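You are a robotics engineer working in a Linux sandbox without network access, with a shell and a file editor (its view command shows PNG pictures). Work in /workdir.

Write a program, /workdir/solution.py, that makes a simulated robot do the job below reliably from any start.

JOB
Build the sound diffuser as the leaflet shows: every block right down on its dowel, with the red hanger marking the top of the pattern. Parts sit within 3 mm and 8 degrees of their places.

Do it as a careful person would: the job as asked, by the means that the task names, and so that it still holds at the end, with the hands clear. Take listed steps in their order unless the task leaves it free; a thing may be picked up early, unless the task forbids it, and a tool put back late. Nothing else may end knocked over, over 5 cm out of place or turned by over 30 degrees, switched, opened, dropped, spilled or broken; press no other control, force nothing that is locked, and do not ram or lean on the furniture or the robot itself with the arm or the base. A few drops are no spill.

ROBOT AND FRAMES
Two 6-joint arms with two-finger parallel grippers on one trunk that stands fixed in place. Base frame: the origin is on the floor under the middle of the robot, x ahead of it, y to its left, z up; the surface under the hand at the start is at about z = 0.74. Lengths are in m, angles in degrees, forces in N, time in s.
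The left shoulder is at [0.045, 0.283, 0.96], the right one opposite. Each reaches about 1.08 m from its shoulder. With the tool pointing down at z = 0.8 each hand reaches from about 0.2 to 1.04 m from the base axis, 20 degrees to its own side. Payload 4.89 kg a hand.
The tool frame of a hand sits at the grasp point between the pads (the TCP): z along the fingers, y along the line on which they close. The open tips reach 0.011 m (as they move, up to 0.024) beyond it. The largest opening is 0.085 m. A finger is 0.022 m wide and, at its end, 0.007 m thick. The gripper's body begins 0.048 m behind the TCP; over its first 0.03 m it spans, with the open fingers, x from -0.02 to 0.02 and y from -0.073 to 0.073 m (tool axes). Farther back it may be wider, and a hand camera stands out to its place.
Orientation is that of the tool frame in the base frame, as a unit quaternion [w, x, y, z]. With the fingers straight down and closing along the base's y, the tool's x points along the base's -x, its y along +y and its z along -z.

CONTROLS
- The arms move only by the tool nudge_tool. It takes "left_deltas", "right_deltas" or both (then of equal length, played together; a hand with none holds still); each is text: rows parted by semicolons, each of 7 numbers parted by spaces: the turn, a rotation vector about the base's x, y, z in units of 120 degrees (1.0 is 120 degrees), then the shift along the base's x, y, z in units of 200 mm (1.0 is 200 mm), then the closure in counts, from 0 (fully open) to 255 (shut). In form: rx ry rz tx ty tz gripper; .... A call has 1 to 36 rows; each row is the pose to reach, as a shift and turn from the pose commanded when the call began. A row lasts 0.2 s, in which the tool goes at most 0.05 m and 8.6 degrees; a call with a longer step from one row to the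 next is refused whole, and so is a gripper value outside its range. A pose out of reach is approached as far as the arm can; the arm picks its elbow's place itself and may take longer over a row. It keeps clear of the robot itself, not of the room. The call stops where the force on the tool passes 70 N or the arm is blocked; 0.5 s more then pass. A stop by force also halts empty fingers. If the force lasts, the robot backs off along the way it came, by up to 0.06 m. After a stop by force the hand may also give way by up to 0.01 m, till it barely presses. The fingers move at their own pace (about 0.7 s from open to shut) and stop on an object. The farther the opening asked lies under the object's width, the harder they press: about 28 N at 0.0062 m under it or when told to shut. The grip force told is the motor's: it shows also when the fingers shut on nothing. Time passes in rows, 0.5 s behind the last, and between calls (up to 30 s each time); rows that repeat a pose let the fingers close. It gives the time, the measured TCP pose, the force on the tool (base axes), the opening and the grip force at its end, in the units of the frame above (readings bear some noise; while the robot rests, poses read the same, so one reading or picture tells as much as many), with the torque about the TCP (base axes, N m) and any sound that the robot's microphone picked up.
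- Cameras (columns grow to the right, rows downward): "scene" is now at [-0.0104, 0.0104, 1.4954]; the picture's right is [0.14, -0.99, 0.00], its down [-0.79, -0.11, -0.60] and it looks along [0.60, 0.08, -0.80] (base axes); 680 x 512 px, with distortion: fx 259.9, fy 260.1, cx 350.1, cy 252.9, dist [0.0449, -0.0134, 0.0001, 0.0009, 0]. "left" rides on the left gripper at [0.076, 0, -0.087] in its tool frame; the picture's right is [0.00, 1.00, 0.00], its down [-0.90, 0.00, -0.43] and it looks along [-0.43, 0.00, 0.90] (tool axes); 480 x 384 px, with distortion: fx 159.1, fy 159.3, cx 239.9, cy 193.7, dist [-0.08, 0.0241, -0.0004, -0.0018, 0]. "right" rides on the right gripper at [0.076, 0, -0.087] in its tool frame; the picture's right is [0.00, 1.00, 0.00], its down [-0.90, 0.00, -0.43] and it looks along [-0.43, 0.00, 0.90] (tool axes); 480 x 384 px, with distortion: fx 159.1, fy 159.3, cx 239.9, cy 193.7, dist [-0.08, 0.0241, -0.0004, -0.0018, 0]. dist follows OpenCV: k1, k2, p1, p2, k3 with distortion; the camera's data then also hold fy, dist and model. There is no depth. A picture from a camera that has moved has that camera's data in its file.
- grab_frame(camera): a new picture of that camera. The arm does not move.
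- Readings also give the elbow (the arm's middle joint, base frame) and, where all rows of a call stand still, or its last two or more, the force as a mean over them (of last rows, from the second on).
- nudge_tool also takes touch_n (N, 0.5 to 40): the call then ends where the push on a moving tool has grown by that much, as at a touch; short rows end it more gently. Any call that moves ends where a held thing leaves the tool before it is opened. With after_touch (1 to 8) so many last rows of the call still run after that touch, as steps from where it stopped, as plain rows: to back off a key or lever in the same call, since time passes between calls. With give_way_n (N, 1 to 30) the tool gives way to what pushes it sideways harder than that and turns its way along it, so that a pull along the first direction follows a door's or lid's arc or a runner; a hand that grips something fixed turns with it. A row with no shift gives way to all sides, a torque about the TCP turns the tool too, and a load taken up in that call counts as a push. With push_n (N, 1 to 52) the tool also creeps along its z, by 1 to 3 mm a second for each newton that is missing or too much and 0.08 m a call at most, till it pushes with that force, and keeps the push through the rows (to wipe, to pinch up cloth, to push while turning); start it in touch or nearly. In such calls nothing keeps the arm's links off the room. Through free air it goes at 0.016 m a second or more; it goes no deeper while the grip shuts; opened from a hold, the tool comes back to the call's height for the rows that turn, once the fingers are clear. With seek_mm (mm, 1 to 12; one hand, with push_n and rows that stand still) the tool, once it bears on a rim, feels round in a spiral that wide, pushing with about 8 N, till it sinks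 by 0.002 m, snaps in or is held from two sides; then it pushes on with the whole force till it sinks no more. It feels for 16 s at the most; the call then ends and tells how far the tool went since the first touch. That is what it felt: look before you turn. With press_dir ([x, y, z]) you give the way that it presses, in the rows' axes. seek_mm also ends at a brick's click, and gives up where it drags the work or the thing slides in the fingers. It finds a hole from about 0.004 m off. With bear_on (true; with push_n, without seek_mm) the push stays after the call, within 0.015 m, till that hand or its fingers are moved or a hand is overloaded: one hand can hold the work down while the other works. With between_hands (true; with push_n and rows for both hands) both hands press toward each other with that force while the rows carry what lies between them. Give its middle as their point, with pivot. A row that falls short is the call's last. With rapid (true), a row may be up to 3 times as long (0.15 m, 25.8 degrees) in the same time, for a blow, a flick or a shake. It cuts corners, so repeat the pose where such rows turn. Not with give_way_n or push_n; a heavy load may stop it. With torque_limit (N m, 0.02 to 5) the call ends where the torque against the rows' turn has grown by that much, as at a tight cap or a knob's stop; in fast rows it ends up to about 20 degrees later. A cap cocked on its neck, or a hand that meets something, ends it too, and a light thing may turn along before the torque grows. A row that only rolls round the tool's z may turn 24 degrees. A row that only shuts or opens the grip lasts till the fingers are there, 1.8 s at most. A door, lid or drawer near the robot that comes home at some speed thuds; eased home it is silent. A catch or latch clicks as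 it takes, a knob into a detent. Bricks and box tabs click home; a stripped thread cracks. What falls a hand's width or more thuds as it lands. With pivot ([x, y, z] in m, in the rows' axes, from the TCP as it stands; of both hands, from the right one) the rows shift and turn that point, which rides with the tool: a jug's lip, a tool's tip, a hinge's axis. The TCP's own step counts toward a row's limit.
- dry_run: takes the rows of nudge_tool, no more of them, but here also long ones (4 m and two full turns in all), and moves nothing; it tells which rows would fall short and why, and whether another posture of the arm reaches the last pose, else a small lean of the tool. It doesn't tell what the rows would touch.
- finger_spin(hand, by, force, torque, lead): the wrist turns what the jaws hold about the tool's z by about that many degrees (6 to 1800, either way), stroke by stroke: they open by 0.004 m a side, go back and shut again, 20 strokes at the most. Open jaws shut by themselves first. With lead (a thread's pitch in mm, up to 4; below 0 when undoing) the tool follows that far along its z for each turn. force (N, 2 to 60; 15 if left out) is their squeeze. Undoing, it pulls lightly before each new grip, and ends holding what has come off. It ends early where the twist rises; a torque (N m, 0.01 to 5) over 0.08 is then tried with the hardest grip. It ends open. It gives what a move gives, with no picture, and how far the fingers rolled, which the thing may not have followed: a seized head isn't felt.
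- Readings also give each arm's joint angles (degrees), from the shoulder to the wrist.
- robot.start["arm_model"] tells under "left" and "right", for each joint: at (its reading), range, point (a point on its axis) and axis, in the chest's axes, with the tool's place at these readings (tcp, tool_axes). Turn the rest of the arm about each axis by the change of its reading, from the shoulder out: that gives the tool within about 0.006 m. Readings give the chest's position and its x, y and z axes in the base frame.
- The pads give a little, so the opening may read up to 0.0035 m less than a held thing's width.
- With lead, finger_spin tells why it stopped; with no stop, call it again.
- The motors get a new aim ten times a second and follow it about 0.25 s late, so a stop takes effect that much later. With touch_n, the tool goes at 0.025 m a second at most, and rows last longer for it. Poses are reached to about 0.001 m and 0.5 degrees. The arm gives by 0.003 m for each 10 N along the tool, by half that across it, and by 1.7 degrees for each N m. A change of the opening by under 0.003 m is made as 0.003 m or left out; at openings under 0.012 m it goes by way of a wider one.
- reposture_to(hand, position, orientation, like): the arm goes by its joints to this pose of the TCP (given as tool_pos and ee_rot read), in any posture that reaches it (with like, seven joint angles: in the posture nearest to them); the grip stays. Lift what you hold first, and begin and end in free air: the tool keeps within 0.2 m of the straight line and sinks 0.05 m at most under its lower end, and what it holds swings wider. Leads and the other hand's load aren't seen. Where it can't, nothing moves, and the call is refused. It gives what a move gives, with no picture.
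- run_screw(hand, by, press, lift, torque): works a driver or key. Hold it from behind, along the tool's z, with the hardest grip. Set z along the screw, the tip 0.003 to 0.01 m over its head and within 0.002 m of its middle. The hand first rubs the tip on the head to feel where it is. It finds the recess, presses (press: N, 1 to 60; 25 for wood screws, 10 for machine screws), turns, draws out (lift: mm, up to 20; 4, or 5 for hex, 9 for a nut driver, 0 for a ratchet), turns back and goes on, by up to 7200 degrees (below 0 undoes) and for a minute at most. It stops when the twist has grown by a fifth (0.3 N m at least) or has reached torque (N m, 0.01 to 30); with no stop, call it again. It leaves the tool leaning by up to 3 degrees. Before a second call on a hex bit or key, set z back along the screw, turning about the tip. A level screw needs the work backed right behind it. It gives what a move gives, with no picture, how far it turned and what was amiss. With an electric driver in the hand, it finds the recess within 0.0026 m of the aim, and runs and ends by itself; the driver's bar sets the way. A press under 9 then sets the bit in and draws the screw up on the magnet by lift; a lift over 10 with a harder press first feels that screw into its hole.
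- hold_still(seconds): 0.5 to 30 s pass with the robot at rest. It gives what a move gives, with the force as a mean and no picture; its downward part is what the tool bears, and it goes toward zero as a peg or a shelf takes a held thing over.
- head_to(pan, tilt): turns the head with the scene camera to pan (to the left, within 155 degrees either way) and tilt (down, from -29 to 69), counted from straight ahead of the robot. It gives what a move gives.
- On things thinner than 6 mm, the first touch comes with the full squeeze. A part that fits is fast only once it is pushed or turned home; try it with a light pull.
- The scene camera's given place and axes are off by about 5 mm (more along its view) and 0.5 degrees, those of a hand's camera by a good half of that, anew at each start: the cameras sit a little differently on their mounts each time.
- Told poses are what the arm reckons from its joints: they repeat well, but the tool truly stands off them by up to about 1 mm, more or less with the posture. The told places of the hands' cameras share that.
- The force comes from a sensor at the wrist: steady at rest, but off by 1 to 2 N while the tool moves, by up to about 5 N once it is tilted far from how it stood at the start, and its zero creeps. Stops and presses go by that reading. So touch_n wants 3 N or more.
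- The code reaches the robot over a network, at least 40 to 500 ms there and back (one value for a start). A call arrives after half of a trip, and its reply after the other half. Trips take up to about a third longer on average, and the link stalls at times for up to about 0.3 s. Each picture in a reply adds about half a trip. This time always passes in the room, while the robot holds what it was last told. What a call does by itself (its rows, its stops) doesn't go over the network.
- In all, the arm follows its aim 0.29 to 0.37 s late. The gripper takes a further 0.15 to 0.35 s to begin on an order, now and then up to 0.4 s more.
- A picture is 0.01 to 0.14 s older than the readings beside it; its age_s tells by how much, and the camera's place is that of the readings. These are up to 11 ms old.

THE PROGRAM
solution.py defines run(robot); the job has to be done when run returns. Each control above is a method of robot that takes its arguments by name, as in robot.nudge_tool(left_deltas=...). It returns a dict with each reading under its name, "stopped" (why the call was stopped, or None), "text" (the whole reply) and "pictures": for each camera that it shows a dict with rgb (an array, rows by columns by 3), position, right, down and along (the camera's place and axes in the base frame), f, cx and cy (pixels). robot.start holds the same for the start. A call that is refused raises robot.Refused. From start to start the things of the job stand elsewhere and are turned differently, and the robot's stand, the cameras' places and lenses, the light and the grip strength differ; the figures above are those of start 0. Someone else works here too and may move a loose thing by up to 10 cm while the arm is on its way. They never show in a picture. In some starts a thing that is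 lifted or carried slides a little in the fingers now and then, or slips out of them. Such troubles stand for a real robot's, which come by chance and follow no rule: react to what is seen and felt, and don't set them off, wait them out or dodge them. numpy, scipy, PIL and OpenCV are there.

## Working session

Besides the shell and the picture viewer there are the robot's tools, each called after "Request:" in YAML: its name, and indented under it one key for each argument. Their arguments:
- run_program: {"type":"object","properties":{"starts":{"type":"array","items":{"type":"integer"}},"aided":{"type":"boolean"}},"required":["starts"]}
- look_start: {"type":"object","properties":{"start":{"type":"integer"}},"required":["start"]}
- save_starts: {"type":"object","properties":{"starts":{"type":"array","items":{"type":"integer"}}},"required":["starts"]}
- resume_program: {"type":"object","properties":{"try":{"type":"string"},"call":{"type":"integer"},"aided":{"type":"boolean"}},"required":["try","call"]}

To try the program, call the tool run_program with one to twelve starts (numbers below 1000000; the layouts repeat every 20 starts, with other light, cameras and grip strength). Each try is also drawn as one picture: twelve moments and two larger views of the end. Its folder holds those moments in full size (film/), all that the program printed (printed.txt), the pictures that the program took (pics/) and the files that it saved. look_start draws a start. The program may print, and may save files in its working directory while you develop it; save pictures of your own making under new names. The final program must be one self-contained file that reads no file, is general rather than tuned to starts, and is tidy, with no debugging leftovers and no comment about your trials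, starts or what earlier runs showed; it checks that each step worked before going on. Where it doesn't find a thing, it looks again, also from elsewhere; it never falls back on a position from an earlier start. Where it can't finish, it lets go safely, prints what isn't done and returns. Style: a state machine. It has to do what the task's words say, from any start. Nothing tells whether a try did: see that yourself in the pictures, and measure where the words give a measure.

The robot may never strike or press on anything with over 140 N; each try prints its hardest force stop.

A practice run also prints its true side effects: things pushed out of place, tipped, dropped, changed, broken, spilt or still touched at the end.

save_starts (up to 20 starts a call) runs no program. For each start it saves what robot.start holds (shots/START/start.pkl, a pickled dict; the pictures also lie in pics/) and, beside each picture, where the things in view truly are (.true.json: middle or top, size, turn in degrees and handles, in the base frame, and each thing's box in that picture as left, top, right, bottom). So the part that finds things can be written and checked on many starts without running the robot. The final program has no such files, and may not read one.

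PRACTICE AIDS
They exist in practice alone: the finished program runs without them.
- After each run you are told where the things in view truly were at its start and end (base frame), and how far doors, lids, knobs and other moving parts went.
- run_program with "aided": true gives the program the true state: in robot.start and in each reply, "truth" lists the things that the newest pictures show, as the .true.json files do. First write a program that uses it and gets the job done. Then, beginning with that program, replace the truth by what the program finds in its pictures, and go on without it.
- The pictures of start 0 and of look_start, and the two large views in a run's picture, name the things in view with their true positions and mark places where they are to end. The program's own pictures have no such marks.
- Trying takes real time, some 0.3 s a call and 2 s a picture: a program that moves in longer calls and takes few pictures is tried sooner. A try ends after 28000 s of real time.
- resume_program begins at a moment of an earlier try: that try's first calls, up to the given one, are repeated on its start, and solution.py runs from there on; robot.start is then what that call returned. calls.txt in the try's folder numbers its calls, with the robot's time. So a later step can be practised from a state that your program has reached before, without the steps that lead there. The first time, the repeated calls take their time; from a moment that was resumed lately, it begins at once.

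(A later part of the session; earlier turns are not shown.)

```bash
cd /workdir; cat dev/parts/6_*.py
```

```text
# ------------------------------------------------------------------------------- the state machine

class State(Enum):
    FIND_SCENE = auto()
    CALIBRATE = auto()
    SURVEY = auto()
    READ_LEAFLET = auto()
    CHOOSE = auto()
    APPROACH = auto()
    GRASP = auto()
    CARRY = auto()
    INSERT = auto()
    SET_DOWN = auto()
    RELEASE = auto()
    RECOVER = auto()
    INSPECT = auto()
    FINISH = auto()
    DONE = auto()


class Stuck(Exception):
    """The job can't be carried on."""


class Builder:
    """Has a method for each state, which does that step, checks it and returns the next state."""

    def __init__(self, robot):
        self.robot, self.arm, self.world = robot, Arm(robot), World()
        self.mount = np.eye(4)
        self.random = np.random.default_rng(0)
        self.attempts = Counter()
        self.view = self.view_tool = None
        self.job = self.grip = None
        self.failed_inserts = 0
        self.clue = None
        self.needs_inspection = False
        self.trouble = None

    def run(self):
        state = State.FIND_SCENE
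        while state is not State.DONE:
            try:
                state = getattr(self, state.name.lower())()
            except Slipped:
                state = State.RECOVER
            except Exception as trouble:  # whatever ends the job, the hand has to let go safely
                self.trouble = self.trouble or trouble
                state = State.DONE if state is State.FINISH else State.FINISH
        self.report()

    def report(self):
        board = self.world.board
        if self.trouble:
            print(f"Stopped: {self.trouble}.")
        undone = [cell for cell in Board.cells() if not board or cell not in board.filled]
        if undone:
            print(f"Not done: no block is right down on the dowels (row, column) {undone}.")
        else:
            print("Done: all blocks are on their dowels.")

    def count(self, what, limit):
        """Counts an attempt at something, and gives up after too many."""
        self.attempts[what] += 1
        if self.attempts[what] > limit:
            raise Stuck(f"could not {what}")

    # ------------------------------------------------------------------------------------ moving

    def parts(self):
        """The hand and what it holds, in the tool's frame."""
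        if self.world.held:
            return hand_boxes(self.arm.gap) + [Box(self.grip, self.world.held.half)]
        return hand_boxes(max(self.arm.gap, self.arm.asked_gap))

    def obstacles(self):
        """What to keep clear of on the way; an empty hand stays over wherever a block may be put."""
        return self.world.obstacles() + ([] if self.world.held else self.world.ceiling())

    def travel(self, goal):
        """Goes to the goal by a clear way. Tells whether it got there."""
        corners = None if goal is None else route(self.arm.pose, goal, self.parts(), self.obstacles())
        return bool(corners) and self.arm.go_by(corners, 0.025 if self.world.held else ROW_SHIFT)

    def hover(self, tool):
        """Goes to the lowest free pose straight over this one. Tells whether it got there."""
        return self.travel(hover_over(tool, self.parts(), self.obstacles()))

    def target(self):
        """The pose of the tool, nearest to its present one, at which the held block is seated."""
        seats = quarter_turns(self.world.board.seat(self.job.cell, self.world.held.colour))
        return min((seat @ invert(self.grip) for seat in seats), key=lambda tool: angle(tool, self.arm.pose))

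    # ----------------------------------------------------------------------------------- looking

    def picture(self):
        """A labelled view from the hand's camera."""
        view = View(self.robot.grab_frame(camera="right")["pictures"]["right"], self.mount)
        view.blockers = moved(self.arm.pose, finger_boxes(self.arm.gap))
        load = moved(self.arm.pose, [Box(self.grip, self.world.held.half)]) if self.world.held else []
        grey = view.mat_colour(self.world.mat, boxes_of(self.world.things()) + load)
        if grey is None:
            grey = self.view.grey if self.view else np.median(view.rgb, (0, 1))
        view.label(grey)
        self.view, self.view_tool = view, self.arm.pose
        return view

    def look(self, focus=None):
        """Takes a picture, forgets things that aren't where they were, and refits those near the focus."""
        view, world = self.picture(), self.world
        if world.held:
            self.check_grip(view)
            view.blockers += world.held.boxes()
            view.labels[np.isfinite(view.ranges(world.held.boxes()))] = LABEL["unseen"]
        for block in list(world.loose):
            boxes = boxes_of(world.things(), block)
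            if focus is not None and distance(block.pose, focus) < 0.13:
                trial = copy(block)
                if block_merit(trial, [view], boxes, spread_of(block, 0.002, 3 * DEG)) > 0.5:
                    block.pose = trial.pose
                    settle_hole(block, view, boxes)
            match, count = colour_match(block, [view], boxes)
            if count >= 12 and match < 0.3:
                world.loose.remove(block)
        if world.board_found:
            match, count = colour_match(world.board, [view], boxes_of(world.loose + world.board.blocks()))
            world.board_found = count < 50 or match > 0.25
        return view

    def look_for(self, points, normals, weights, near):
        """Goes to where the camera shows the points best, and looks; None if it can't get there."""
        poses = viewpoints(self.world, self.view, self.view_tool, points, normals, weights, near, self.random)
        for pose in poses[:40]:
            if self.travel(pose):
                return self.look()
        return None

    def look_at(self, spot, bearing):
        """Looks at the surroundings of a spot from close by, from about this side."""
        points = spot + lattice(*[np.linspace(-0.07, 0.07, 5)] * 2, [0, 0.03])
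        side = unit(UP + 0.7 * turn(bearing * UP)[:, 0])
        return self.look_for(points, side, np.ones(len(points)), 0.22)

    def fit_board(self, views):
        """Refits the board to views from close by. Tells whether it is about where it was."""
        world = self.world
        trial = Board(levelled(world.board.pose))
        support, count = fit_pose(trial, views, boxes_of(world.loose + world.board.blocks()),
                                  resting_spread(trial, 0.002, 0.7 * DEG, 0.0006))
        if count > 25:
            world.board_found = support > 0.5
            world.board.pose = trial.pose if world.board_found else world.board.pose
        return world.board_found

    def check_grip(self, view):
        """Fits how the block sits in the fingers: as before, slid up or down, or swivelled."""
        block, boxes = self.world.held, boxes_of(self.world.things())
        expected, across = self.arm.pose @ self.grip, np.abs(self.grip[1, :3]) > 0.99
        options = [(0, 0.0004, 0.15 * DEG, 0), (0, 0.006, 8 * DEG, 0.12)]
        options += [(slide, 0.001, 0.3 * DEG, 0.06) for slide in np.arange(-0.018, 0.0121, 0.002)]
        best = FAIR_MERIT, expected
        for slide, shift, turned, handicap in options:
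            block.pose = shifted(expected, slide * UP)
            spread = np.r_[np.where(across, 0.0003, shift), np.where(across | ~across.any(), turned, 0.15 * DEG)]
            support, _ = fit_pose(block, [view], boxes, spread, search=turned > DEG)
            if support - handicap > best[0]:
                best = support - handicap, block.pose
        block.pose = best[1]
        self.note_grip(block)

    def note_grip(self, block):
        grip = invert(self.arm.pose) @ block.pose
        self.grip = between_pads(grip) if self.arm.holds_flat() else grip
        block.pose = self.arm.pose @ self.grip

    def seat_error(self):
        """Looks how far the held block is from its seat; infinite if the board isn't there."""
        if not self.fit_board([self.look()]):
            return np.full(3, np.inf)
        return (self.arm.pose - self.target())[:3, 3]

    def check_seat(self, cell, views):
        """Counts the block of this cell as loose again if it isn't right on its dowel."""
        block = off_seat(self.world.board, cell, views, boxes_of(self.world.loose))
        if block:
            print(f"The {block.colour} block on dowel {cell} doesn't sit right.")
            del self.world.board.filled[cell]
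            self.world.loose.append(block)

    # ------------------------------------------------------------------------------------ states

    def find_scene(self):
        """Takes the hands out of the head camera's way and finds the table, the board and the leaflet."""
        world, arm = self.world, self.arm
        self.count("find the table, the board and the leaflet", 6)
        aside = tool_pose(np.array(RIGHT_REST), -UP, 0)
        if not (arm.rest_left() and arm.go_by([at_height(arm.pose, max(arm.pose[2, 3], aside[2, 3])), aside])):
            return State.FIND_SCENE
        view = View(self.robot.grab_frame(camera="scene")["pictures"]["scene"])
        found = find_table(view)
        if found:
            world.table, world.mat = found
            world.walls = Walls(world.table)
            world.board, world.leaflet = find_board(world.table, [view]), find_leaflet(world.table, view)
            world.board_found = bool(world.board and world.leaflet)
            if world.board_found:
                return State.CALIBRATE
        self.robot.head_to(pan=self.random.uniform(-25, 25), tilt=self.random.uniform(35, 60))
        return State.FIND_SCENE

    def calibrate(self):
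        """Looks at the board from several sides to learn how the hand's camera truly sits."""
        world, views = self.world, []
        self.count("calibrate the hand's camera on the board", 4)
        for roll, height in ((0, 0.17), (-100, 0.05), (0, 0.05), (100, 0.05)):
            point = np.r_[world.board.pose[:2, 3], CEILING_Z + height]
            for retreat in (0, 0.05, 0.1):
                if self.travel(tool_pose(point + retreat * unit(SHOULDER - point), -UP, roll * DEG)):
                    views.append(self.picture())
                    break
        board = find_board(world.table, views) if len(views) > 2 else None
        mount, support = fit_mount(board, views, self.mount) if board else (None, 0)
        if support < 0.7:
            return State.FIND_SCENE
        self.mount, world.board = mount, board
        fit_pose(world.leaflet, views, [], [0.012, 0.012, 0.012, DEG, DEG, 1.5 * DEG])
        fit_pose(world.walls, views, world.leaflet.boxes(), resting_spread(world.walls, 0.008, 0.5 * DEG, 1e-5))
        return State.SURVEY

    def survey(self):
        """Looks wherever there is a clue or most is still unseen, until everything is found."""
        world, views = self.world, []
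        self.count("keep track of the parts", 60)
        points = world.table.spots(0.03, 0.045, [0.04])
        weights = 1.0 * (box_distance(world.leaflet.boxes()[0], points) > 0.02)
        for number in range(16):
            if self.clue is None or number % 5 > 2:
                view = self.look_for(points, UP, weights, 0.45)
            else:
                view = self.look_at(self.clue, np.pi + 2.2 * number)
            if view is None:
                continue
            views = [*views[-3:], view]
            weights = weights * np.where(view.sees(points, boxes_of(world.things())), 0.1, 1)
            if not world.board_found:
                board = find_board(world.table, views, world.board.filled, boxes_of(world.loose))
                world.board, world.board_found = board or world.board, bool(board)
            self.clue = world.find_blocks(views, self.random) if world.board_found else None
            if world.is_known():
                break
        if not world.board_found:
            raise Stuck("could not find the board")
        world.written_off += world.missing()
        self.clue = None
        return State.CARRY if world.held else State.CHOOSE if world.plan else State.READ_LEAFLET

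    def read_leaflet(self):
        """Reads from the leaflet's plan which colour goes on which dowel."""
        world = self.world
        self.count("read the leaflet", 8)
        points = plan_points(world.leaflet, lattice(*[(-0.015, 0.015)] * 2))[:, :, 4].reshape(-1, 3)
        view = self.look_for(points, world.leaflet.pose[:3, 2], np.ones(len(points)), 0.2)
        if view:
            fit_pose(world.leaflet, [view], boxes_of(world.loose), [0.004, 0.004, 0.004, *[0.5 * DEG] * 3])
            world.plan = read_plan(world.leaflet, view, boxes_of(world.loose))
        return State.CHOOSE if world.plan else State.READ_LEAFLET

    def choose(self):
        """Plans the next move of a block, keeping to the leaflet's order of colours."""
        world = self.world
        if self.trouble:
            return State.FINISH
        if not world.is_known():
            return State.SURVEY
        for block in world.strays():
            for cell in world.open_cells(block.colour):
                if is_seated(world.board, cell, block):
                    world.board.filled[cell] = block.colour
                    world.loose.remove(block)
        if self.needs_inspection and not world.strays():
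            return State.INSPECT
        if not world.loose:
            return State.FINISH
        colour = min((block.colour for block in world.loose), key=BLOCK_HEIGHT.get)
        self.count(f"set the {colour} blocks", 40)
        self.job = next_job(world, colour)
        if self.job:
            return State.APPROACH
        self.count(f"get a grip on a {colour} block", 4)
        strays = world.strays()
        world.loose = [block for block in world.loose if block.colour != colour and block not in strays]
        return State.SURVEY

    def approach(self):
        """Goes over the block, and looks whether it is still there and can be taken as planned."""
        world, (block, grip, gap, _) = self.world, self.job
        self.arm.asked_gap, expected = gap, block.pose
        if not self.hover(block.pose @ invert(grip)):
            world.failed_grasps.append(block.pose @ invert(grip))
            return State.CHOOSE
        view = self.look(focus=block.pose)
        boxes = boxes_of(world.things(), block)
        if block in world.loose and block_merit(copy(block), [view], boxes, spread_of(block, 0.001, DEG)) < 0.35:
            world.loose.remove(block)
        if not world.is_known() or distance(block.pose, expected) > 0.01 or angle(block.pose, expected) > 15 * DEG:
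            return State.CHOOSE
        gap, _ = opening_for(world, block, grip)
        if gap is None:
            return State.CHOOSE
        self.arm.asked_gap = gap
        return State.GRASP

    def grasp(self):
        """Goes down round the block, shuts the fingers on it and fits how it sits in them."""
        world, arm, block = self.world, self.arm, self.job.block
        tool, opening = block.pose @ invert(self.job.grip), arm.asked_gap
        world.loose.remove(block)
        if arm.lower_to(tool) and arm.squeeze():
            view = self.picture()
            self.note_grip(block)
            spread = spread_of(block, 0.002, (1 if arm.holds_flat() else 8) * DEG)
            if block_merit(block, [view], boxes_of(world.things()), spread) > 0.25:
                world.held, self.failed_inserts = block, 0
                self.note_grip(block)
                return State.CARRY
        arm.set_gap(opening)
        world.failed_grasps.append(tool)
        self.clue = block.pose[:3, 3]
        return State.SURVEY

    def carry(self):
        """Takes the block over its dowel, and looks there at the board and at the block."""
        world, cell, block = self.world, self.job.cell, self.world.held
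        if not world.is_known():
            return State.SURVEY
        if cell is None or not self.arm.holds_flat() or self.failed_inserts > 2:
            return State.SET_DOWN
        self.count(f"set a block on dowel {cell}", 20)
        seats = quarter_turns(world.board.seat(cell, block.colour))
        tool = placement(world, block, self.grip, seats, SEAT_LEAN, self.arm.pose)
        if tool is None:
            return State.SET_DOWN
        if self.hover(tool) and self.fit_board([self.look()]):
            if world.is_known() and np.linalg.norm((self.target() - tool)[:2, 3]) < 0.006:
                return State.INSERT
        return State.CARRY

    def insert(self):
        """Lowers the block between its neighbours onto the dowel, until it is right down."""
        arm, cell, tool = self.arm, self.job.cell, self.target()
        ledges = [0, DOWEL_Z - FLOOR_Z]
        ledges += [BLOCK_HEIGHT[colour] for other, colour in self.world.board.filled.items()
                   if np.abs(np.subtract(other, cell)).max() == 1]
        arm.lower_to(tool, tool[2, 3] + np.array(ledges))
        height = arm.pose[2, 3] - tool[2, 3]
        if height < 0.02:
            arm.press(height + 0.01)
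        error = self.seat_error()
        if error[2] > SEAT_OFFSET and np.hypot(*error[:2]) < 0.0025:
            arm.seek(3)
            error = self.seat_error()
        if np.linalg.norm(error) < SEAT_OFFSET:
            return State.RELEASE
        self.failed_inserts += 1
        return State.CARRY

    def set_down(self):
        """Puts the block on a free spot of the table, standing if it can."""
        world, arm, block = self.world, self.arm, self.world.held
        self.count("set a block down", 60)
        self.job = self.job._replace(cell=None)
        for upright in (True, False):
            tool = placement(world, block, self.grip, table_goals(world, block, upright), TABLE_LEAN, arm.pose)
            if tool is not None:
                break
        else:
            raise Stuck("found no place to set a block down")
        goal = tool @ self.grip
        if not self.hover(tool):
            return State.CARRY
        self.look()
        tool = goal @ invert(self.grip)
        if not world.is_known() or angle(tool, arm.pose) > 5 * DEG:
            return State.CARRY
        arm.lower_to(shifted(tool, -0.008 * UP), [tool[2, 3]])
        if arm.pose[2, 3] > tool[2, 3] + 0.012:
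            self.clue = goal[:3, 3]
            return State.SURVEY
        block.pose = goal
        return State.RELEASE

    def release(self):
        """Lets go, rises and looks whether the block has stayed where it was put."""
        world, cell, block = self.world, self.job.cell, self.world.held
        self.arm.set_gap(self.arm.gap + RELEASE_ROOM)
        world.held = None
        if cell:
            world.board.filled[cell] = block.colour
        else:
            world.loose.append(block)
        self.hover(self.arm.pose)
        view = self.look(focus=None if cell else block.pose)
        if cell and self.fit_board([view]):
            self.check_seat(cell, [view])
        self.needs_inspection |= not world.loose
        return State.CHOOSE

    def recover(self):
        """Notes that the block has slipped out: it has to be found, and may have hit others."""
        print(f"The {self.world.held.colour} block has slipped out of the fingers.")
        self.world.held, self.needs_inspection = None, True
        self.clue = np.r_[self.arm.pose[:2, 3], TABLE_Z + 0.03]
        self.arm.set_gap(OPEN_GAPS[0])
        return State.SURVEY

    def inspect(self):
        """Looks at the board from three sides, whether each block on it sits right."""
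        world = self.world
        self.count("keep the blocks on the board in place", 25)
        middle = world.board.pose[:3, 3] + DOWEL_Z * UP
        views = [view for view in (self.look_at(middle, side * DEG) for side in (140, 260, 20)) if view]
        if world.is_known() and self.fit_board(views):
            for cell in list(world.board.filled):
                self.check_seat(cell, views)
            self.needs_inspection = False
            world.written_off.clear()
        return State.CHOOSE

    def finish(self):
        """Puts down anything that is still held, and takes the hand clear."""
        world, arm = self.world, self.arm
        self.attempts["finish"] += 1
        if world.held and self.attempts["finish"] == 1:
            return State.SET_DOWN
        if world.held:
            arm.lower_to(at_height(arm.pose, TABLE_Z))
        if arm.loaded:
            arm.set_gap(arm.gap + RELEASE_ROOM)
            world.held = None
        if not (world.board and world.leaflet and self.travel(tool_pose(np.array(RIGHT_REST), -UP, 0))):
            arm.go_by([raised(arm.pose, RIGHT_REST[2])])
        return State.DONE


def run(robot):
    Builder(robot).run()
```

```bash
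cd /workdir; cat dev/rec.py dev/drops.py dev/rl.py dev/story.py dev/t6.py dev/v.py; ls runs; nproc
```

```text
# ---- development only: records replies and states
import pickle, time, traceback, io, contextlib
class _Rec:
    def __init__(s, robot):
        s._r = robot; s.Refused = robot.Refused; s.start = robot.start; s.log = []
        s._keep('start', {}, robot.start)
    def _keep(s, name, kw, rep):
        r = {k: v for k, v in rep.items() if k not in ('pictures', 'text')}
        r['pictures'] = {c: {**p, 'rgb': cv2.imencode('.png', p['rgb'])[1]} for c, p in (rep.get('pictures') or {}).items()}
        s.log.append(('call', name, kw, r))
    def __getattr__(s, name):
        def f(**kw):
            rep = getattr(s._r, name)(**kw); s._keep(name, kw, rep); return rep
        return f
def _snap(b):
    w = b.world
    return dict(board=w.board and (w.board.pose.copy(), dict(w.board.filled), w.board_found), loose=[(x.colour, x.pose.copy()) for x in w.loose],
                held=w.held and w.held.colour, grip=b.grip, tool=b.arm.pose, cell=b.job and b.job.cell, mount=b.mount, clock=b.arm.reply['clock'],
                table=w.table and (w.table.pose, w.table.half), walls=w.walls and w.walls.pose, leaflet=w.leaflet and w.leaflet.pose, mat=w.mat, plan=w.plan,
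                job=b.job and (b.job.block.colour, b.job.block.pose, b.job.grip, b.job.gap), grey=b.view and b.view.grey)
_hook = lambda b: None
def run(robot):
    rec = _Rec(robot); b = Builder(rec); t0 = time.time(); tb = []
    _hook(b)
    def wrap(st):
        f = getattr(b, st.name.lower())
        def g():
            c = time.process_time(); r = 'ERROR'
            try:
                r = f(); return r
            except Slipped: r = State.RECOVER; raise
            except Exception: tb.append(traceback.format_exc()[-700:]); raise
            finally: rec.log.append(('state', st.name, getattr(r, 'name', r), dict(_snap(b), cpu=time.process_time() - c, rt=time.time() - t0)))
        setattr(b, st.name.lower(), g)
    for st in State:
        if st is not State.DONE: wrap(st)
    out = io.StringIO()
    try:
        with contextlib.redirect_stdout(out): b.run()
    finally:
        open('out.txt', 'w').write(out.getvalue() + '\n'.join(tb)); pickle.dump(rec.log, open('log.pkl', 'wb'))
    print(out.getvalue().splitlines()[-1][-200:], [t[-250:] for t in tb[:1]], 'real %.0fs' % (time.time() - t0), 'calls', sum(x[0] == 'call' for x in rec.log))


def _hook(b):
    """Practice only: lets the block fall over the board now and then, to exercise the recovery."""
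    rng = np.random.default_rng(int(b.arm.pose[0, 3] * 1e4)); insert = b.insert; n = [0]
    def g():
        if n[0] < 9 and rng.random() < 0.4:
            goal = shifted(b.arm.pose, np.r_[rng.normal(0, 0.035, 2), 0])
            if b.hover(shifted(goal, (rng.uniform(0, 0.03) - 0.01) * UP)):
                n[0] += 1
                b.arm.loaded = False; b.arm.asked_gap = 0.05
                way = np.r_[rng.normal(0, 0.008, 2), 0.004] * (rng.random() < 0.6)
                b.arm.follow([shifted(b.arm.pose, way * k) for k in range(1, 6)])
                raise Slipped
            return State.CARRY
        return insert()
    b.insert = g
from logs import *
np.set_printoptions(suppress=True,linewidth=200)
def loadlog(run):
    log=pickle.load(open(f'/workdir/runs/{run}/log.pkl','rb')); calls=[]; states=[]
    for e in log:
        if e[0]=='call': calls.append(e[1:])
        else: states.append((len(calls)-1,)+e[1:])
    return calls,states
def dec(r):
    r=dict(r); r['pictures']={c:{**p,'rgb':cv2.imdecode(p['rgb'],1)} for c,p in r['pictures'].items()}; return r
def tpose(r):
    q=r['right_ee_rot']; return pose_of(r['right_tool_pos'],Rotation.from_quat([*q[1:],q[0]]).as_matrix())
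class End(BaseException): pass
class Replay:
    class Refused(Exception): pass
    def __init__(s,calls,stop=10**9): s.calls=calls; s.n=0; s.start=dec(calls[0][2]); s.stop=stop
    def __getattr__(s,name):
        def f(**kw):
            s.n+=1
            if s.n>=min(len(s.calls),s.stop+1): raise End()
            if s.calls[s.n][0]!=name: print('diverged at',s.n,name,s.calls[s.n][0]); raise End()
            return dec(s.calls[s.n][2])
        return f
def view_at(calls,n,mount):
    r=[c[2] for c in calls[:n] if 'right_tool_pos' in c[2]][-1]; v=View(dec(calls[n][2])['pictures']['right'],mount); v.tool=tpose(r); v.gap=r['right_finger_gap']
    v.blockers=moved(v.tool,finger_boxes(v.gap)); return v
def world_at(states,n):
    d=[s for s in states if s[0]<=n][-1][3]; w=World(); w.table=Table(*d['table']); w.walls=Walls(w.table); w.walls.pose=d['walls']; w.leaflet=Leaflet(d['leaflet']); w.mat=d['mat']; w.plan=d['plan']
    w.board=Board(d['board'][0],d['board'][1]); w.board_found=d['board'][2]; w.loose=[Block(*x) for x in d['loose']]
    if d['held']: w.held=Block(d['held'],d['tool']@d['grip'])
    return w,d
def lview(calls,n,w,d):
    v=view_at(calls,n,d['mount']); g=v.mat_colour(w.mat,boxes_of(w.things())); v.label(d['grey'] if g is None else g); return v
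# compact story of a run: jobs, with the block's posture before and after
import sys,pickle,numpy as np
np.set_printoptions(suppress=True,linewidth=200)
log=pickle.load(open(f'/workdir/runs/{sys.argv[1]}/log.pkl','rb')); a=int(sys.argv[2]) if len(sys.argv)>2 else 0; b=int(sys.argv[3]) if len(sys.argv)>3 else 10**9
n=-1; pend=[]; line=''; prev=[]; truth=[]
def desc(c,p):
    t=min(truth,key=lambda t:np.linalg.norm(t['centre']-p[:3,3])) if truth else None
    return '%s(%.3f %.3f %.3f z%.2f%s)'%(c[:2],*p[:3,3],p[2,2],' e%.0f t%s'%(np.linalg.norm(t['centre']-p[:3,3])*1e3,t.get('tilt')) if t else '')
for e in log:
    if e[0]=='call':
        n+=1; _,name,kw,r=e
        if r.get('truth') and r['pictures']: truth=r['truth']
        if name=='grab_frame': pend.append('P')
        elif name=='nudge_tool': pend.append(('S' if 'seek_mm' in kw else 'T' if 'touch_n' in kw else '')+('!' if r['stopped'] else ''))
    else:
        _,s,nx,d=e; p=''.join(pend); pend=[]
        if s=='CHOOSE':
            if a<=n<=b and line: print(line)
            line='%d '%n
            if nx=='APPROACH':
                c,pose,g,gap=d['job']; t=pose@np.linalg.inv(g); line+=desc(c,pose)+'>%s l%.0f '%(d['cell'] or 'T',np.degrees(np.arccos(np.clip(-t[2,2],-1,1))))
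        else:
            line+={'APPROACH':'A','GRASP':'G','CARRY':'C','INSERT':'I','RELEASE':'R','SET_DOWN':'D','RECOVER':'DROP'}.get(s,s)+(':'+p if p not in('P','TP','') else '')+' '
            if s=='SURVEY' and n>30: line+=' '.join(desc(c,q) for c,q in d['loose'] if not any(np.allclose(q,o) for o in prev))+' '
        prev=[q for c,q in d['loose']]
print(line)
from t3 import *
FIX={8:(1.0292,-0.031,42.7),9:(0.955,-0.045,30)}
for s in map(int,sys.argv[1:] or range(20)):
    v=View(load(s)['pictures']['scene']); w=World(); w.table,w.mat=find_table(v); w.leaflet=find_leaflet(w.table,v); w.walls=Walls(w.table)
    th=truth(s)[0]; w.board=Board(pose_of([*(np.array(th['centre'])-turn(th['yaw']*DEG*UP)@[0,.014,0])[:2],.74],turn(th['yaw']*DEG*UP))); w.board_found=True
    if s==8:
        w8=pickle.load(open('/tmp/w8.pkl','rb')); w.leaflet.pose=w8.leaflet.pose; w.walls.pose=shifted(w8.table.pose,[.02,-.004,0]); w.walls.slabs=Walls(w8.table).slabs
    w.loose=true_blocks(s)
    ex=confirm_blocks(resting_guesses(w.table,[v],w.missing(),boxes_of(w.things())),[v],w.missing(),boxes_of(w.things()),.4) if s not in FIX else [Block('brown',pose_of([*FIX[s][:2],.79],turn(FIX[s][2]*DEG*UP)))]; w.loose+=ex; w.written_off=w.missing()
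    P='blue white brown orange brown orange white blue white blue orange brown orange brown blue white'.split(); w.plan=dict(zip(Board.cells(),P))
    out=[]; t0=time.time(); cur=tool_pose(np.array(RIGHT_REST),-UP,0)
    for it in range(30):
        col=next((c for c in BLOCK_HEIGHT if any(b.colour==c for b in w.loose)),None)
        if not col: break
        j=next_job(w,col)
        if not j: out.append('STUCK '+col+str([b.pose[:2,3].round(3) for b in w.loose if b.colour==col])); break
        room=opening_for(w,j.block,j.grip)[1]
        t=j.block.pose@invert(j.grip); h=hover_over(t,hand_boxes(j.gap),w.obstacles()+w.ceiling()); r=h is not None and route(cur,h,hand_boxes(j.gap),w.obstacles()+w.ceiling())
        w.loose.remove(j.block); w.held=j.block; parts=hand_boxes(.039)+[Box(j.grip,j.block.half)]
        p=placement(w,j.block,j.grip,quarter_turns(w.board.seat(j.cell,col)) if j.cell else table_goals(w,j.block,True),TABLE_LEAN,t)
        h2=hover_over(p,parts,w.obstacles()); r2=h2 is not None and route(t,h2,parts,w.obstacles()); w.held=None; cur=p
        if j.cell: w.board.filled[j.cell]=col
        else: j.block.pose=p@j.grip; w.loose.append(j.block)
        out.append(j.block.colour[:2]+('' if j.cell else '>T'+str((j.grip[:3,3]*1e3).round()))+('%d'%round(lean_of(t)/DEG) if lean_of(t)>.05 else '')+('' if j.gap==.064 else 'g%d'%(j.gap*1e3))+('' if room>.004 else 'r%.1f'%(room*1e3))+('' if r else '!R1')+('' if r2 else '!R2')+('v' if r and len(r)>3 else '')+('V' if r2 and len(r2)>3 else '')+('' if abs(j.grip[1,:3]).max()>.99 else 'skew%.0f'%(np.arccos(abs(j.grip[1,:3]).max())/DEG)))
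    print(s,len(ex),dict(w.written_off),'%.1fs'%(time.time()-t0),' '.join(out))
# v.py RUN n1 n2 ...: the pictures with the world's outlines at that time
from rl import *
calls,states=loadlog(sys.argv[1]); ims=[]
for n in map(int,sys.argv[2:]):
    while calls[n][0]!='grab_frame': n+=1
    m=min(s[0] for s in states if s[0]>=n); w,d=world_at(states,m); v=lview(calls,n,w,d)
    im=draw(v,[w.board]+w.board.blocks()+w.loose+([w.held] if w.held and m==n else []),2)[100:740,160:800].copy(); cv2.putText(im,str(n),(5,25),0,.8,(0,255,255),2); ims.append(im)
while len(ims)%3 and len(ims)>3: ims.append(ims[0]*0)
cv2.imwrite('/workdir/pics/a.png',np.vstack([np.hstack(ims[i:i+3]) for i in range(0,len(ims),3)]))
002_start8
003_start0
004_start0
005_start0
006_start0
007_start1
007_start11
007_start3
007_start5
007_start7
007_start8
008_start12
009_start10
009_start13
009_start14
009_start2
009_start4
009_start6
009_start8
009_start9
010_start8
011_start15
011_start16
011_start17
011_start18
011_start19
011_start8
2
```

```bash
cd /workdir/dev; for s in 8 15 16 19; do echo == $s; python story.py 011_start$s | cut -c1-260 | head -24; done; cat logs.py common.py | head -80
```

```text
== 8
FIND_SCENE CALIBRATE:PPPP SURVEY:PPP READ_LEAFLET 
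21 wh(0.557 -0.116 0.752 z1.00 e1 t0)>(0, 1) l0 A G C I:TT!P R 
34 wh(0.477 -0.062 0.753 z1.00 e1 t0)>(1, 2) l0 A G C I DROP SURVEY:PP wh(0.803 -0.055 0.759 z-0.00 e1 t90) 
48 INSPECT:PPP 
55 wh(0.368 0.061 0.753 z1.00 e1 t0)>(1, 2) l0 A G C I DROP SURVEY:PPPPP wh(0.622 0.017 0.782 z0.90 e2 t155) 
77 wh(0.622 0.017 0.782 z0.90 e2 t155)>T l17 A G C D:PT! R 
88 INSPECT:PPP 
94 wh(0.726 -0.305 0.753 z1.00 e1 t0)>(1, 2) l0 A G C I DROP SURVEY:PPP wh(0.694 0.010 0.772 z1.00 e1 t0) 
111 wh(0.694 0.010 0.772 z1.00 e1 t0)>T l12 A G C D:PT! R 
122 INSPECT:PPP 
129 wh(0.689 -0.158 0.753 z1.00 e1 t0)>(1, 2) l0 A G C I:T!T!PS!P R 
144 wh(0.394 0.057 0.753 z-1.00 e1 t180)>T l45 A G C D:PT! R 
155 wh(0.395 0.057 0.759 z0.00 e1 t90)>T l0 A G C D:PT! R 
167 wh(0.394 0.057 0.760 z0.00 e1 t90)>T l0 A G C D:PT! R 
178 wh(0.393 0.057 0.760 z0.00 e1 t90)>T l0 A G C D:PT! R 
189 wh(0.393 0.057 0.760 z0.00 e1 t90)>T l0 A G C D:PT! R 
200 wh(0.394 0.057 0.760 z0.00 e1 t90)>T l0 A G C D:PT! R 
211 wh(0.393 0.058 0.760 z0.00 e1 t90)>T l0 A G C D:PT! R 
222 wh(0.394 0.057 0.760 z0.00 e1 t90)>T l0 A G C D:PT! R 
233 wh(0.393 0.058 0.760 z0.00 e1 t90)>T l0 A G C D:PT! R 
244 wh(0.393 0.058 0.760 z0.00 e1 t90)>T l0 A G C D:PT! R 
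255 wh(0.394 0.058 0.760 z0.00 e1 t90)>T l0 A G C D:PT! R 
266 wh(0.394 0.058 0.760 z0.00 e1 t90)>T l0 A G C D:PT! R 
277 wh(0.394 0.058 0.760 z0.00 e1 t90)>T l0 A G C D:PT! R 
== 15
FIND_SCENE CALIBRATE:PPPP SURVEY:PPP READ_LEAFLET READ_LEAFLET 
21 wh(0.494 -0.112 0.752 z1.00 e1 t0)>(0, 1) l0 A G C I DROP SURVEY:PP wh(0.614 0.107 0.775 z0.99 e9 t12) 
35 wh(0.614 0.107 0.775 z0.99 e9 t12)>T l4 A G C D:PT! R 
46 INSPECT:PPP 
53 wh(0.553 -0.169 0.753 z1.00 e2 t0)>(0, 1) l0 A G C I:T!T!P R 
66 wh(0.758 -0.257 0.752 z1.00 e2 t0)>(1, 2) l0 A G C I DROP SURVEY:PP wh(0.570 -0.030 0.773 z1.00 e1 t180) 
81 wh(0.570 -0.030 0.773 z1.00 e1 t180)>T l8 A 
83 wh(0.569 -0.030 0.773 z-1.00 e2 t180)>T l38 A G C D:PT! R 
94 INSPECT:PPP 
100 wh(0.639 -0.199 0.752 z1.00 e1 t0)>(1, 2) l0 A G C I:T!T!P R 
113 wh(0.269 0.049 0.752 z1.00 e1 t0)>(2, 0) l0 A G C I DROP SURVEY wh(0.484 0.113 0.753 z1.00 e1 t180) 
125 wh(0.484 0.113 0.753 z1.00 e1 t180)>T l30 A 
127 wh(0.728 -0.222 0.760 z-0.00 e1 t90)>T l0 A G C D:PT! R 
138 wh(0.689 -0.238 0.760 z0.00 e2 t90)>T l0 A G C D:PT! R 
149 wh(0.685 -0.236 0.760 z0.00 e1 t90)>T l0 A G C D:PT! R 
160 wh(0.690 -0.238 0.760 z0.00 e1 t90)>T l0 A G C D:PT! R 
171 wh(0.684 -0.235 0.760 z0.00 e1 t90)>T l0 A G C D:PT! R 
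182 wh(0.685 -0.236 0.760 z0.00 e1 t90)>T l0 A G C D:PT! R 
193 wh(0.685 -0.236 0.760 z0.00 e1 t90)>T l0 A G C D:PT! R 
204 wh(0.685 -0.236 0.760 z0.00 e2 t90)>T l0 A G C D:PT! R 
215 wh(0.685 -0.236 0.760 z0.00 e1 t90)>T l0 A G C D:PT! R 
226 wh(0.685 -0.236 0.760 z0.00 e2 t90)>T l0 A G C D:PT! R 
237 wh(0.685 -0.236 0.760 z0.00 e2 t90)>T l0 A G C D:PT! R 
248 wh(0.685 -0.236 0.760 z0.00 e1 t90)>T l0 A G C D:PT! R 
== 16
FIND_SCENE CALIBRATE:PPPP SURVEY:PP READ_LEAFLET 
17 wh(0.582 -0.198 0.753 z1.00 e2 t0)>(0, 1) l0 A G C I:TT!P R 
30 wh(0.742 -0.263 0.752 z1.00 e2 t0)>(1, 2) l0 A G:T SURVEY:PP wh(0.662 -0.215 0.753 z1.00 e1 t0) 
39 wh(0.662 -0.215 0.753 z1.00 e1 t0)>(1, 2) l0 A G C I:T!T!P R 
52 wh(0.477 -0.066 0.752 z1.00 e2 t0)>(2, 0) l0 A G C I DROP SURVEY wh(0.538 0.119 0.753 z1.00 e1 t180) 
64 INSPECT:PPP 
70 wh(0.331 -0.012 0.752 z1.00 e2 t0)>(2, 0) l0 A G C I DROP SURVEY wh(0.456 0.014 0.753 z1.00 e2 t180) 
83 INSPECT:PPP 
90 wh(0.456 0.014 0.753 z1.00 e2 t180)>(2, 0) l0 A 
92 wh(0.456 0.014 0.753 z-1.00 e1 t180)>T l45 A G C D:PT! R 
103 wh(0.449 -0.062 0.760 z0.00 e1 t90)>T l45 A G C D:PT! R 
114 wh(0.449 -0.061 0.752 z1.00 e1 t0)>(2, 0) l0 A G C I:T!T!P R 
127 br(0.538 0.173 0.790 z1.00 e1 t0)>T l0 A G C D:PT! R 
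138 wh(0.538 0.119 0.753 z-1.00 e2 t180)>T l45 A G C D:PT! R 
149 wh(0.776 -0.298 0.759 z-0.00 e2 t90)>T l45 A G C D:PT! R 
160 wh(0.777 -0.300 0.753 z-1.00 e1 t180)>T l45 A G C D:PT! R 
172 wh(0.748 -0.356 0.759 z0.00 e1 t90)>T l0 A G C D:PT! R 
184 wh(0.749 -0.355 0.760 z0.00 e1 t90)>T l0 A G C D:PT! R 
195 wh(0.748 -0.356 0.760 z0.00 e1 t90)>T l0 A G C D:PT! R 
206 wh(0.749 -0.356 0.760 z0.00 e2 t90)>T l0 A G C D:PT! R 
217 wh(0.748 -0.356 0.760 z0.00 e1 t90)>T l0 A G C D:PT! R 
228 wh(0.748 -0.355 0.760 z0.00 e1 t90)>T l0 A G C D:PT! R 
239 wh(0.749 -0.355 0.760 z0.00 e2 t90)>T l0 A G C D:PT! R 
250 wh(0.748 -0.355 0.760 z0.00 e1 t90)>T l0 A G C D:PT! R 
== 19
FIND_SCENE CALIBRATE:PPPP SURVEY:PPP READ_LEAFLET 
20 wh(0.707 -0.252 0.753 z1.00 e2 t0)>(0, 1) l0 A G C I:T!T!P R 
33 wh(0.669 -0.185 0.753 z1.00 e2 t0)>(1, 2) l0 A G C I:T!T!P R 
46 wh(0.303 0.035 0.752 z1.00 e1 t0)>(2, 0) l0 A G C I DROP SURVEY:PPPPPPPPP wh(0.595 -0.030 0.798 z1.00 e2 t0) 
77 wh(0.595 -0.030 0.798 z1.00 e2 t0)>T l1 A G C D:PT! R 
88 INSPECT:PPP 
94 wh(0.750 -0.273 0.753 z1.00 e1 t0)>(2, 0) l0 A G C I:TT!P R 
107 wh(0.383 -0.072 0.753 z1.00 e1 t0)>(3, 3) l0 A G C I:T!T!PS!P R 
122 or(0.395 0.167 0.765 z1.00 e1 t0)>(0, 3) l0 A G C I DROP SURVEY:PP or(0.690 -0.095 0.759 z-0.01 e2 t90) 
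136 or(0.614 -0.219 0.765 z1.00 e1 t0)>(0, 3) l0 A G C I DROP SURVEY:PPP or(0.728 0.039 0.760 z0.00 e1 t90) 
153 or(0.358 0.076 0.765 z1.00 e1 t0)>(0, 3) l0 A G C I:TT!P R 
166 or(0.918 -0.217 0.765 z1.00 e2 t0)>(1, 1) l8 A G C I:T!T!P R 
179 or(0.728 0.039 0.760 z0.00 e1 t90)>T l0 A G C D:PT! R 
190 or(0.807 -0.245 0.760 z0.00 e1 t90)>T l0 A G C D:PT! R 
201 or(0.807 -0.246 0.760 z0.00 e2 t90)>T l0 A G C D:PT! R 
212 or(0.807 -0.246 0.760 z0.00 e1 t90)>T l0 A G C D:PT! R 
223 or(0.807 -0.245 0.760 z0.00 e1 t90)>T l0 A G C D:PT! R 
234 or(0.807 -0.246 0.760 z0.00 e1 t90)>T l0 A G C D:PT! R 
245 or(0.808 -0.245 0.760 z0.00 e1 t90)>T l0 A G C D:PT! R 
256 or(0.807 -0.246 0.760 z0.00 e1 t90)>T l0 A G C D:PT! R 
267 or(0.807 -0.245 0.760 z0.00 e2 t90)>T l0 A G C D:PT! R 
278 or(0.807 -0.246 0.760 z0.00 e2 t90)>T l0 A G C D:PT! R 
289 or(0.808 -0.245 0.760 z0.00 e1 t90)>T l0 A G C D:PT! R 
300 or(0.807 -0.246 0.760 z0.00 e1 t90)>T l0 A G C D:PT! R 
import sys,time,pickle; sys.path.insert(0,'/workdir/dev')
from common import load,truth
from sol import *
from t1 import draw,PAL
def views(run):
    log=pickle.load(open(f'/workdir/runs/{run}/log.pkl','rb')); out=[]; last=None
    for tag,rep in log:
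        if 'right_tool_pos' in rep: last=rep
        for c,p in (rep.get('pictures') or {}).items():
            v=View(p); v.tag=tag; v.cam=c; v.rep=last
            if c=='right':
                q=last['right_ee_rot']; v.tool=pose_of(last['right_tool_pos'],Rotation.from_quat([*q[1:],q[0]]).as_matrix())
                v.blockers=moved(v.tool,finger_boxes(last['right_finger_gap']))
            out.append(v)
    return out
import pickle, json, numpy as np, cv2
def load(s): return pickle.load(open(f'/workdir/shots/{s}/start.pkl','rb'))
def truth(s):
    th={}
    for c in ['scene','left','right']:
        for t in json.load(open(f'/workdir/shots/{s}/pics/000_{c}.true.json'))['things']:
            th[(t['name'],tuple(t['centre']))]=t
    return list(th.values())
def proj(p,X):
    R=np.array([p['right'],p['down'],p['along']]); c=(np.asarray(X)-p['position'])@R.T
    x=c[...,0]/c[...,2]; y=c[...,1]/c[...,2]; k1,k2,p1,p2,k3=p['dist']; r=x*x+y*y
    g=1+k1*r+k2*r*r+k3*r**3
    return np.stack([p['f']*(x*g+2*p1*x*y+p2*(r+2*x*x))+p['cx'],p['fy']*(y*g+p1*(r+2*y*y)+2*p2*x*y)+p['cy']],-1)
def ray(p,uv):
    K=np.array([[p['f'],0,p['cx']],[0,p['fy'],p['cy']],[0,0,1]])
    n=cv2.undistortPointsIter(np.asarray(uv,float).reshape(-1,1,2),K,np.asarray(p['dist'],float),None,None,(3,50,1e-9)).reshape(-1,2)
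    R=np.array([p['right'],p['down'],p['along']])
    return np.c_[n,np.ones(len(n))]@R
def onz(p,uv,z):
    d=ray(p,uv); return p['position']+d*((z-p['position'][2])/d[:,2])[:,None]
```

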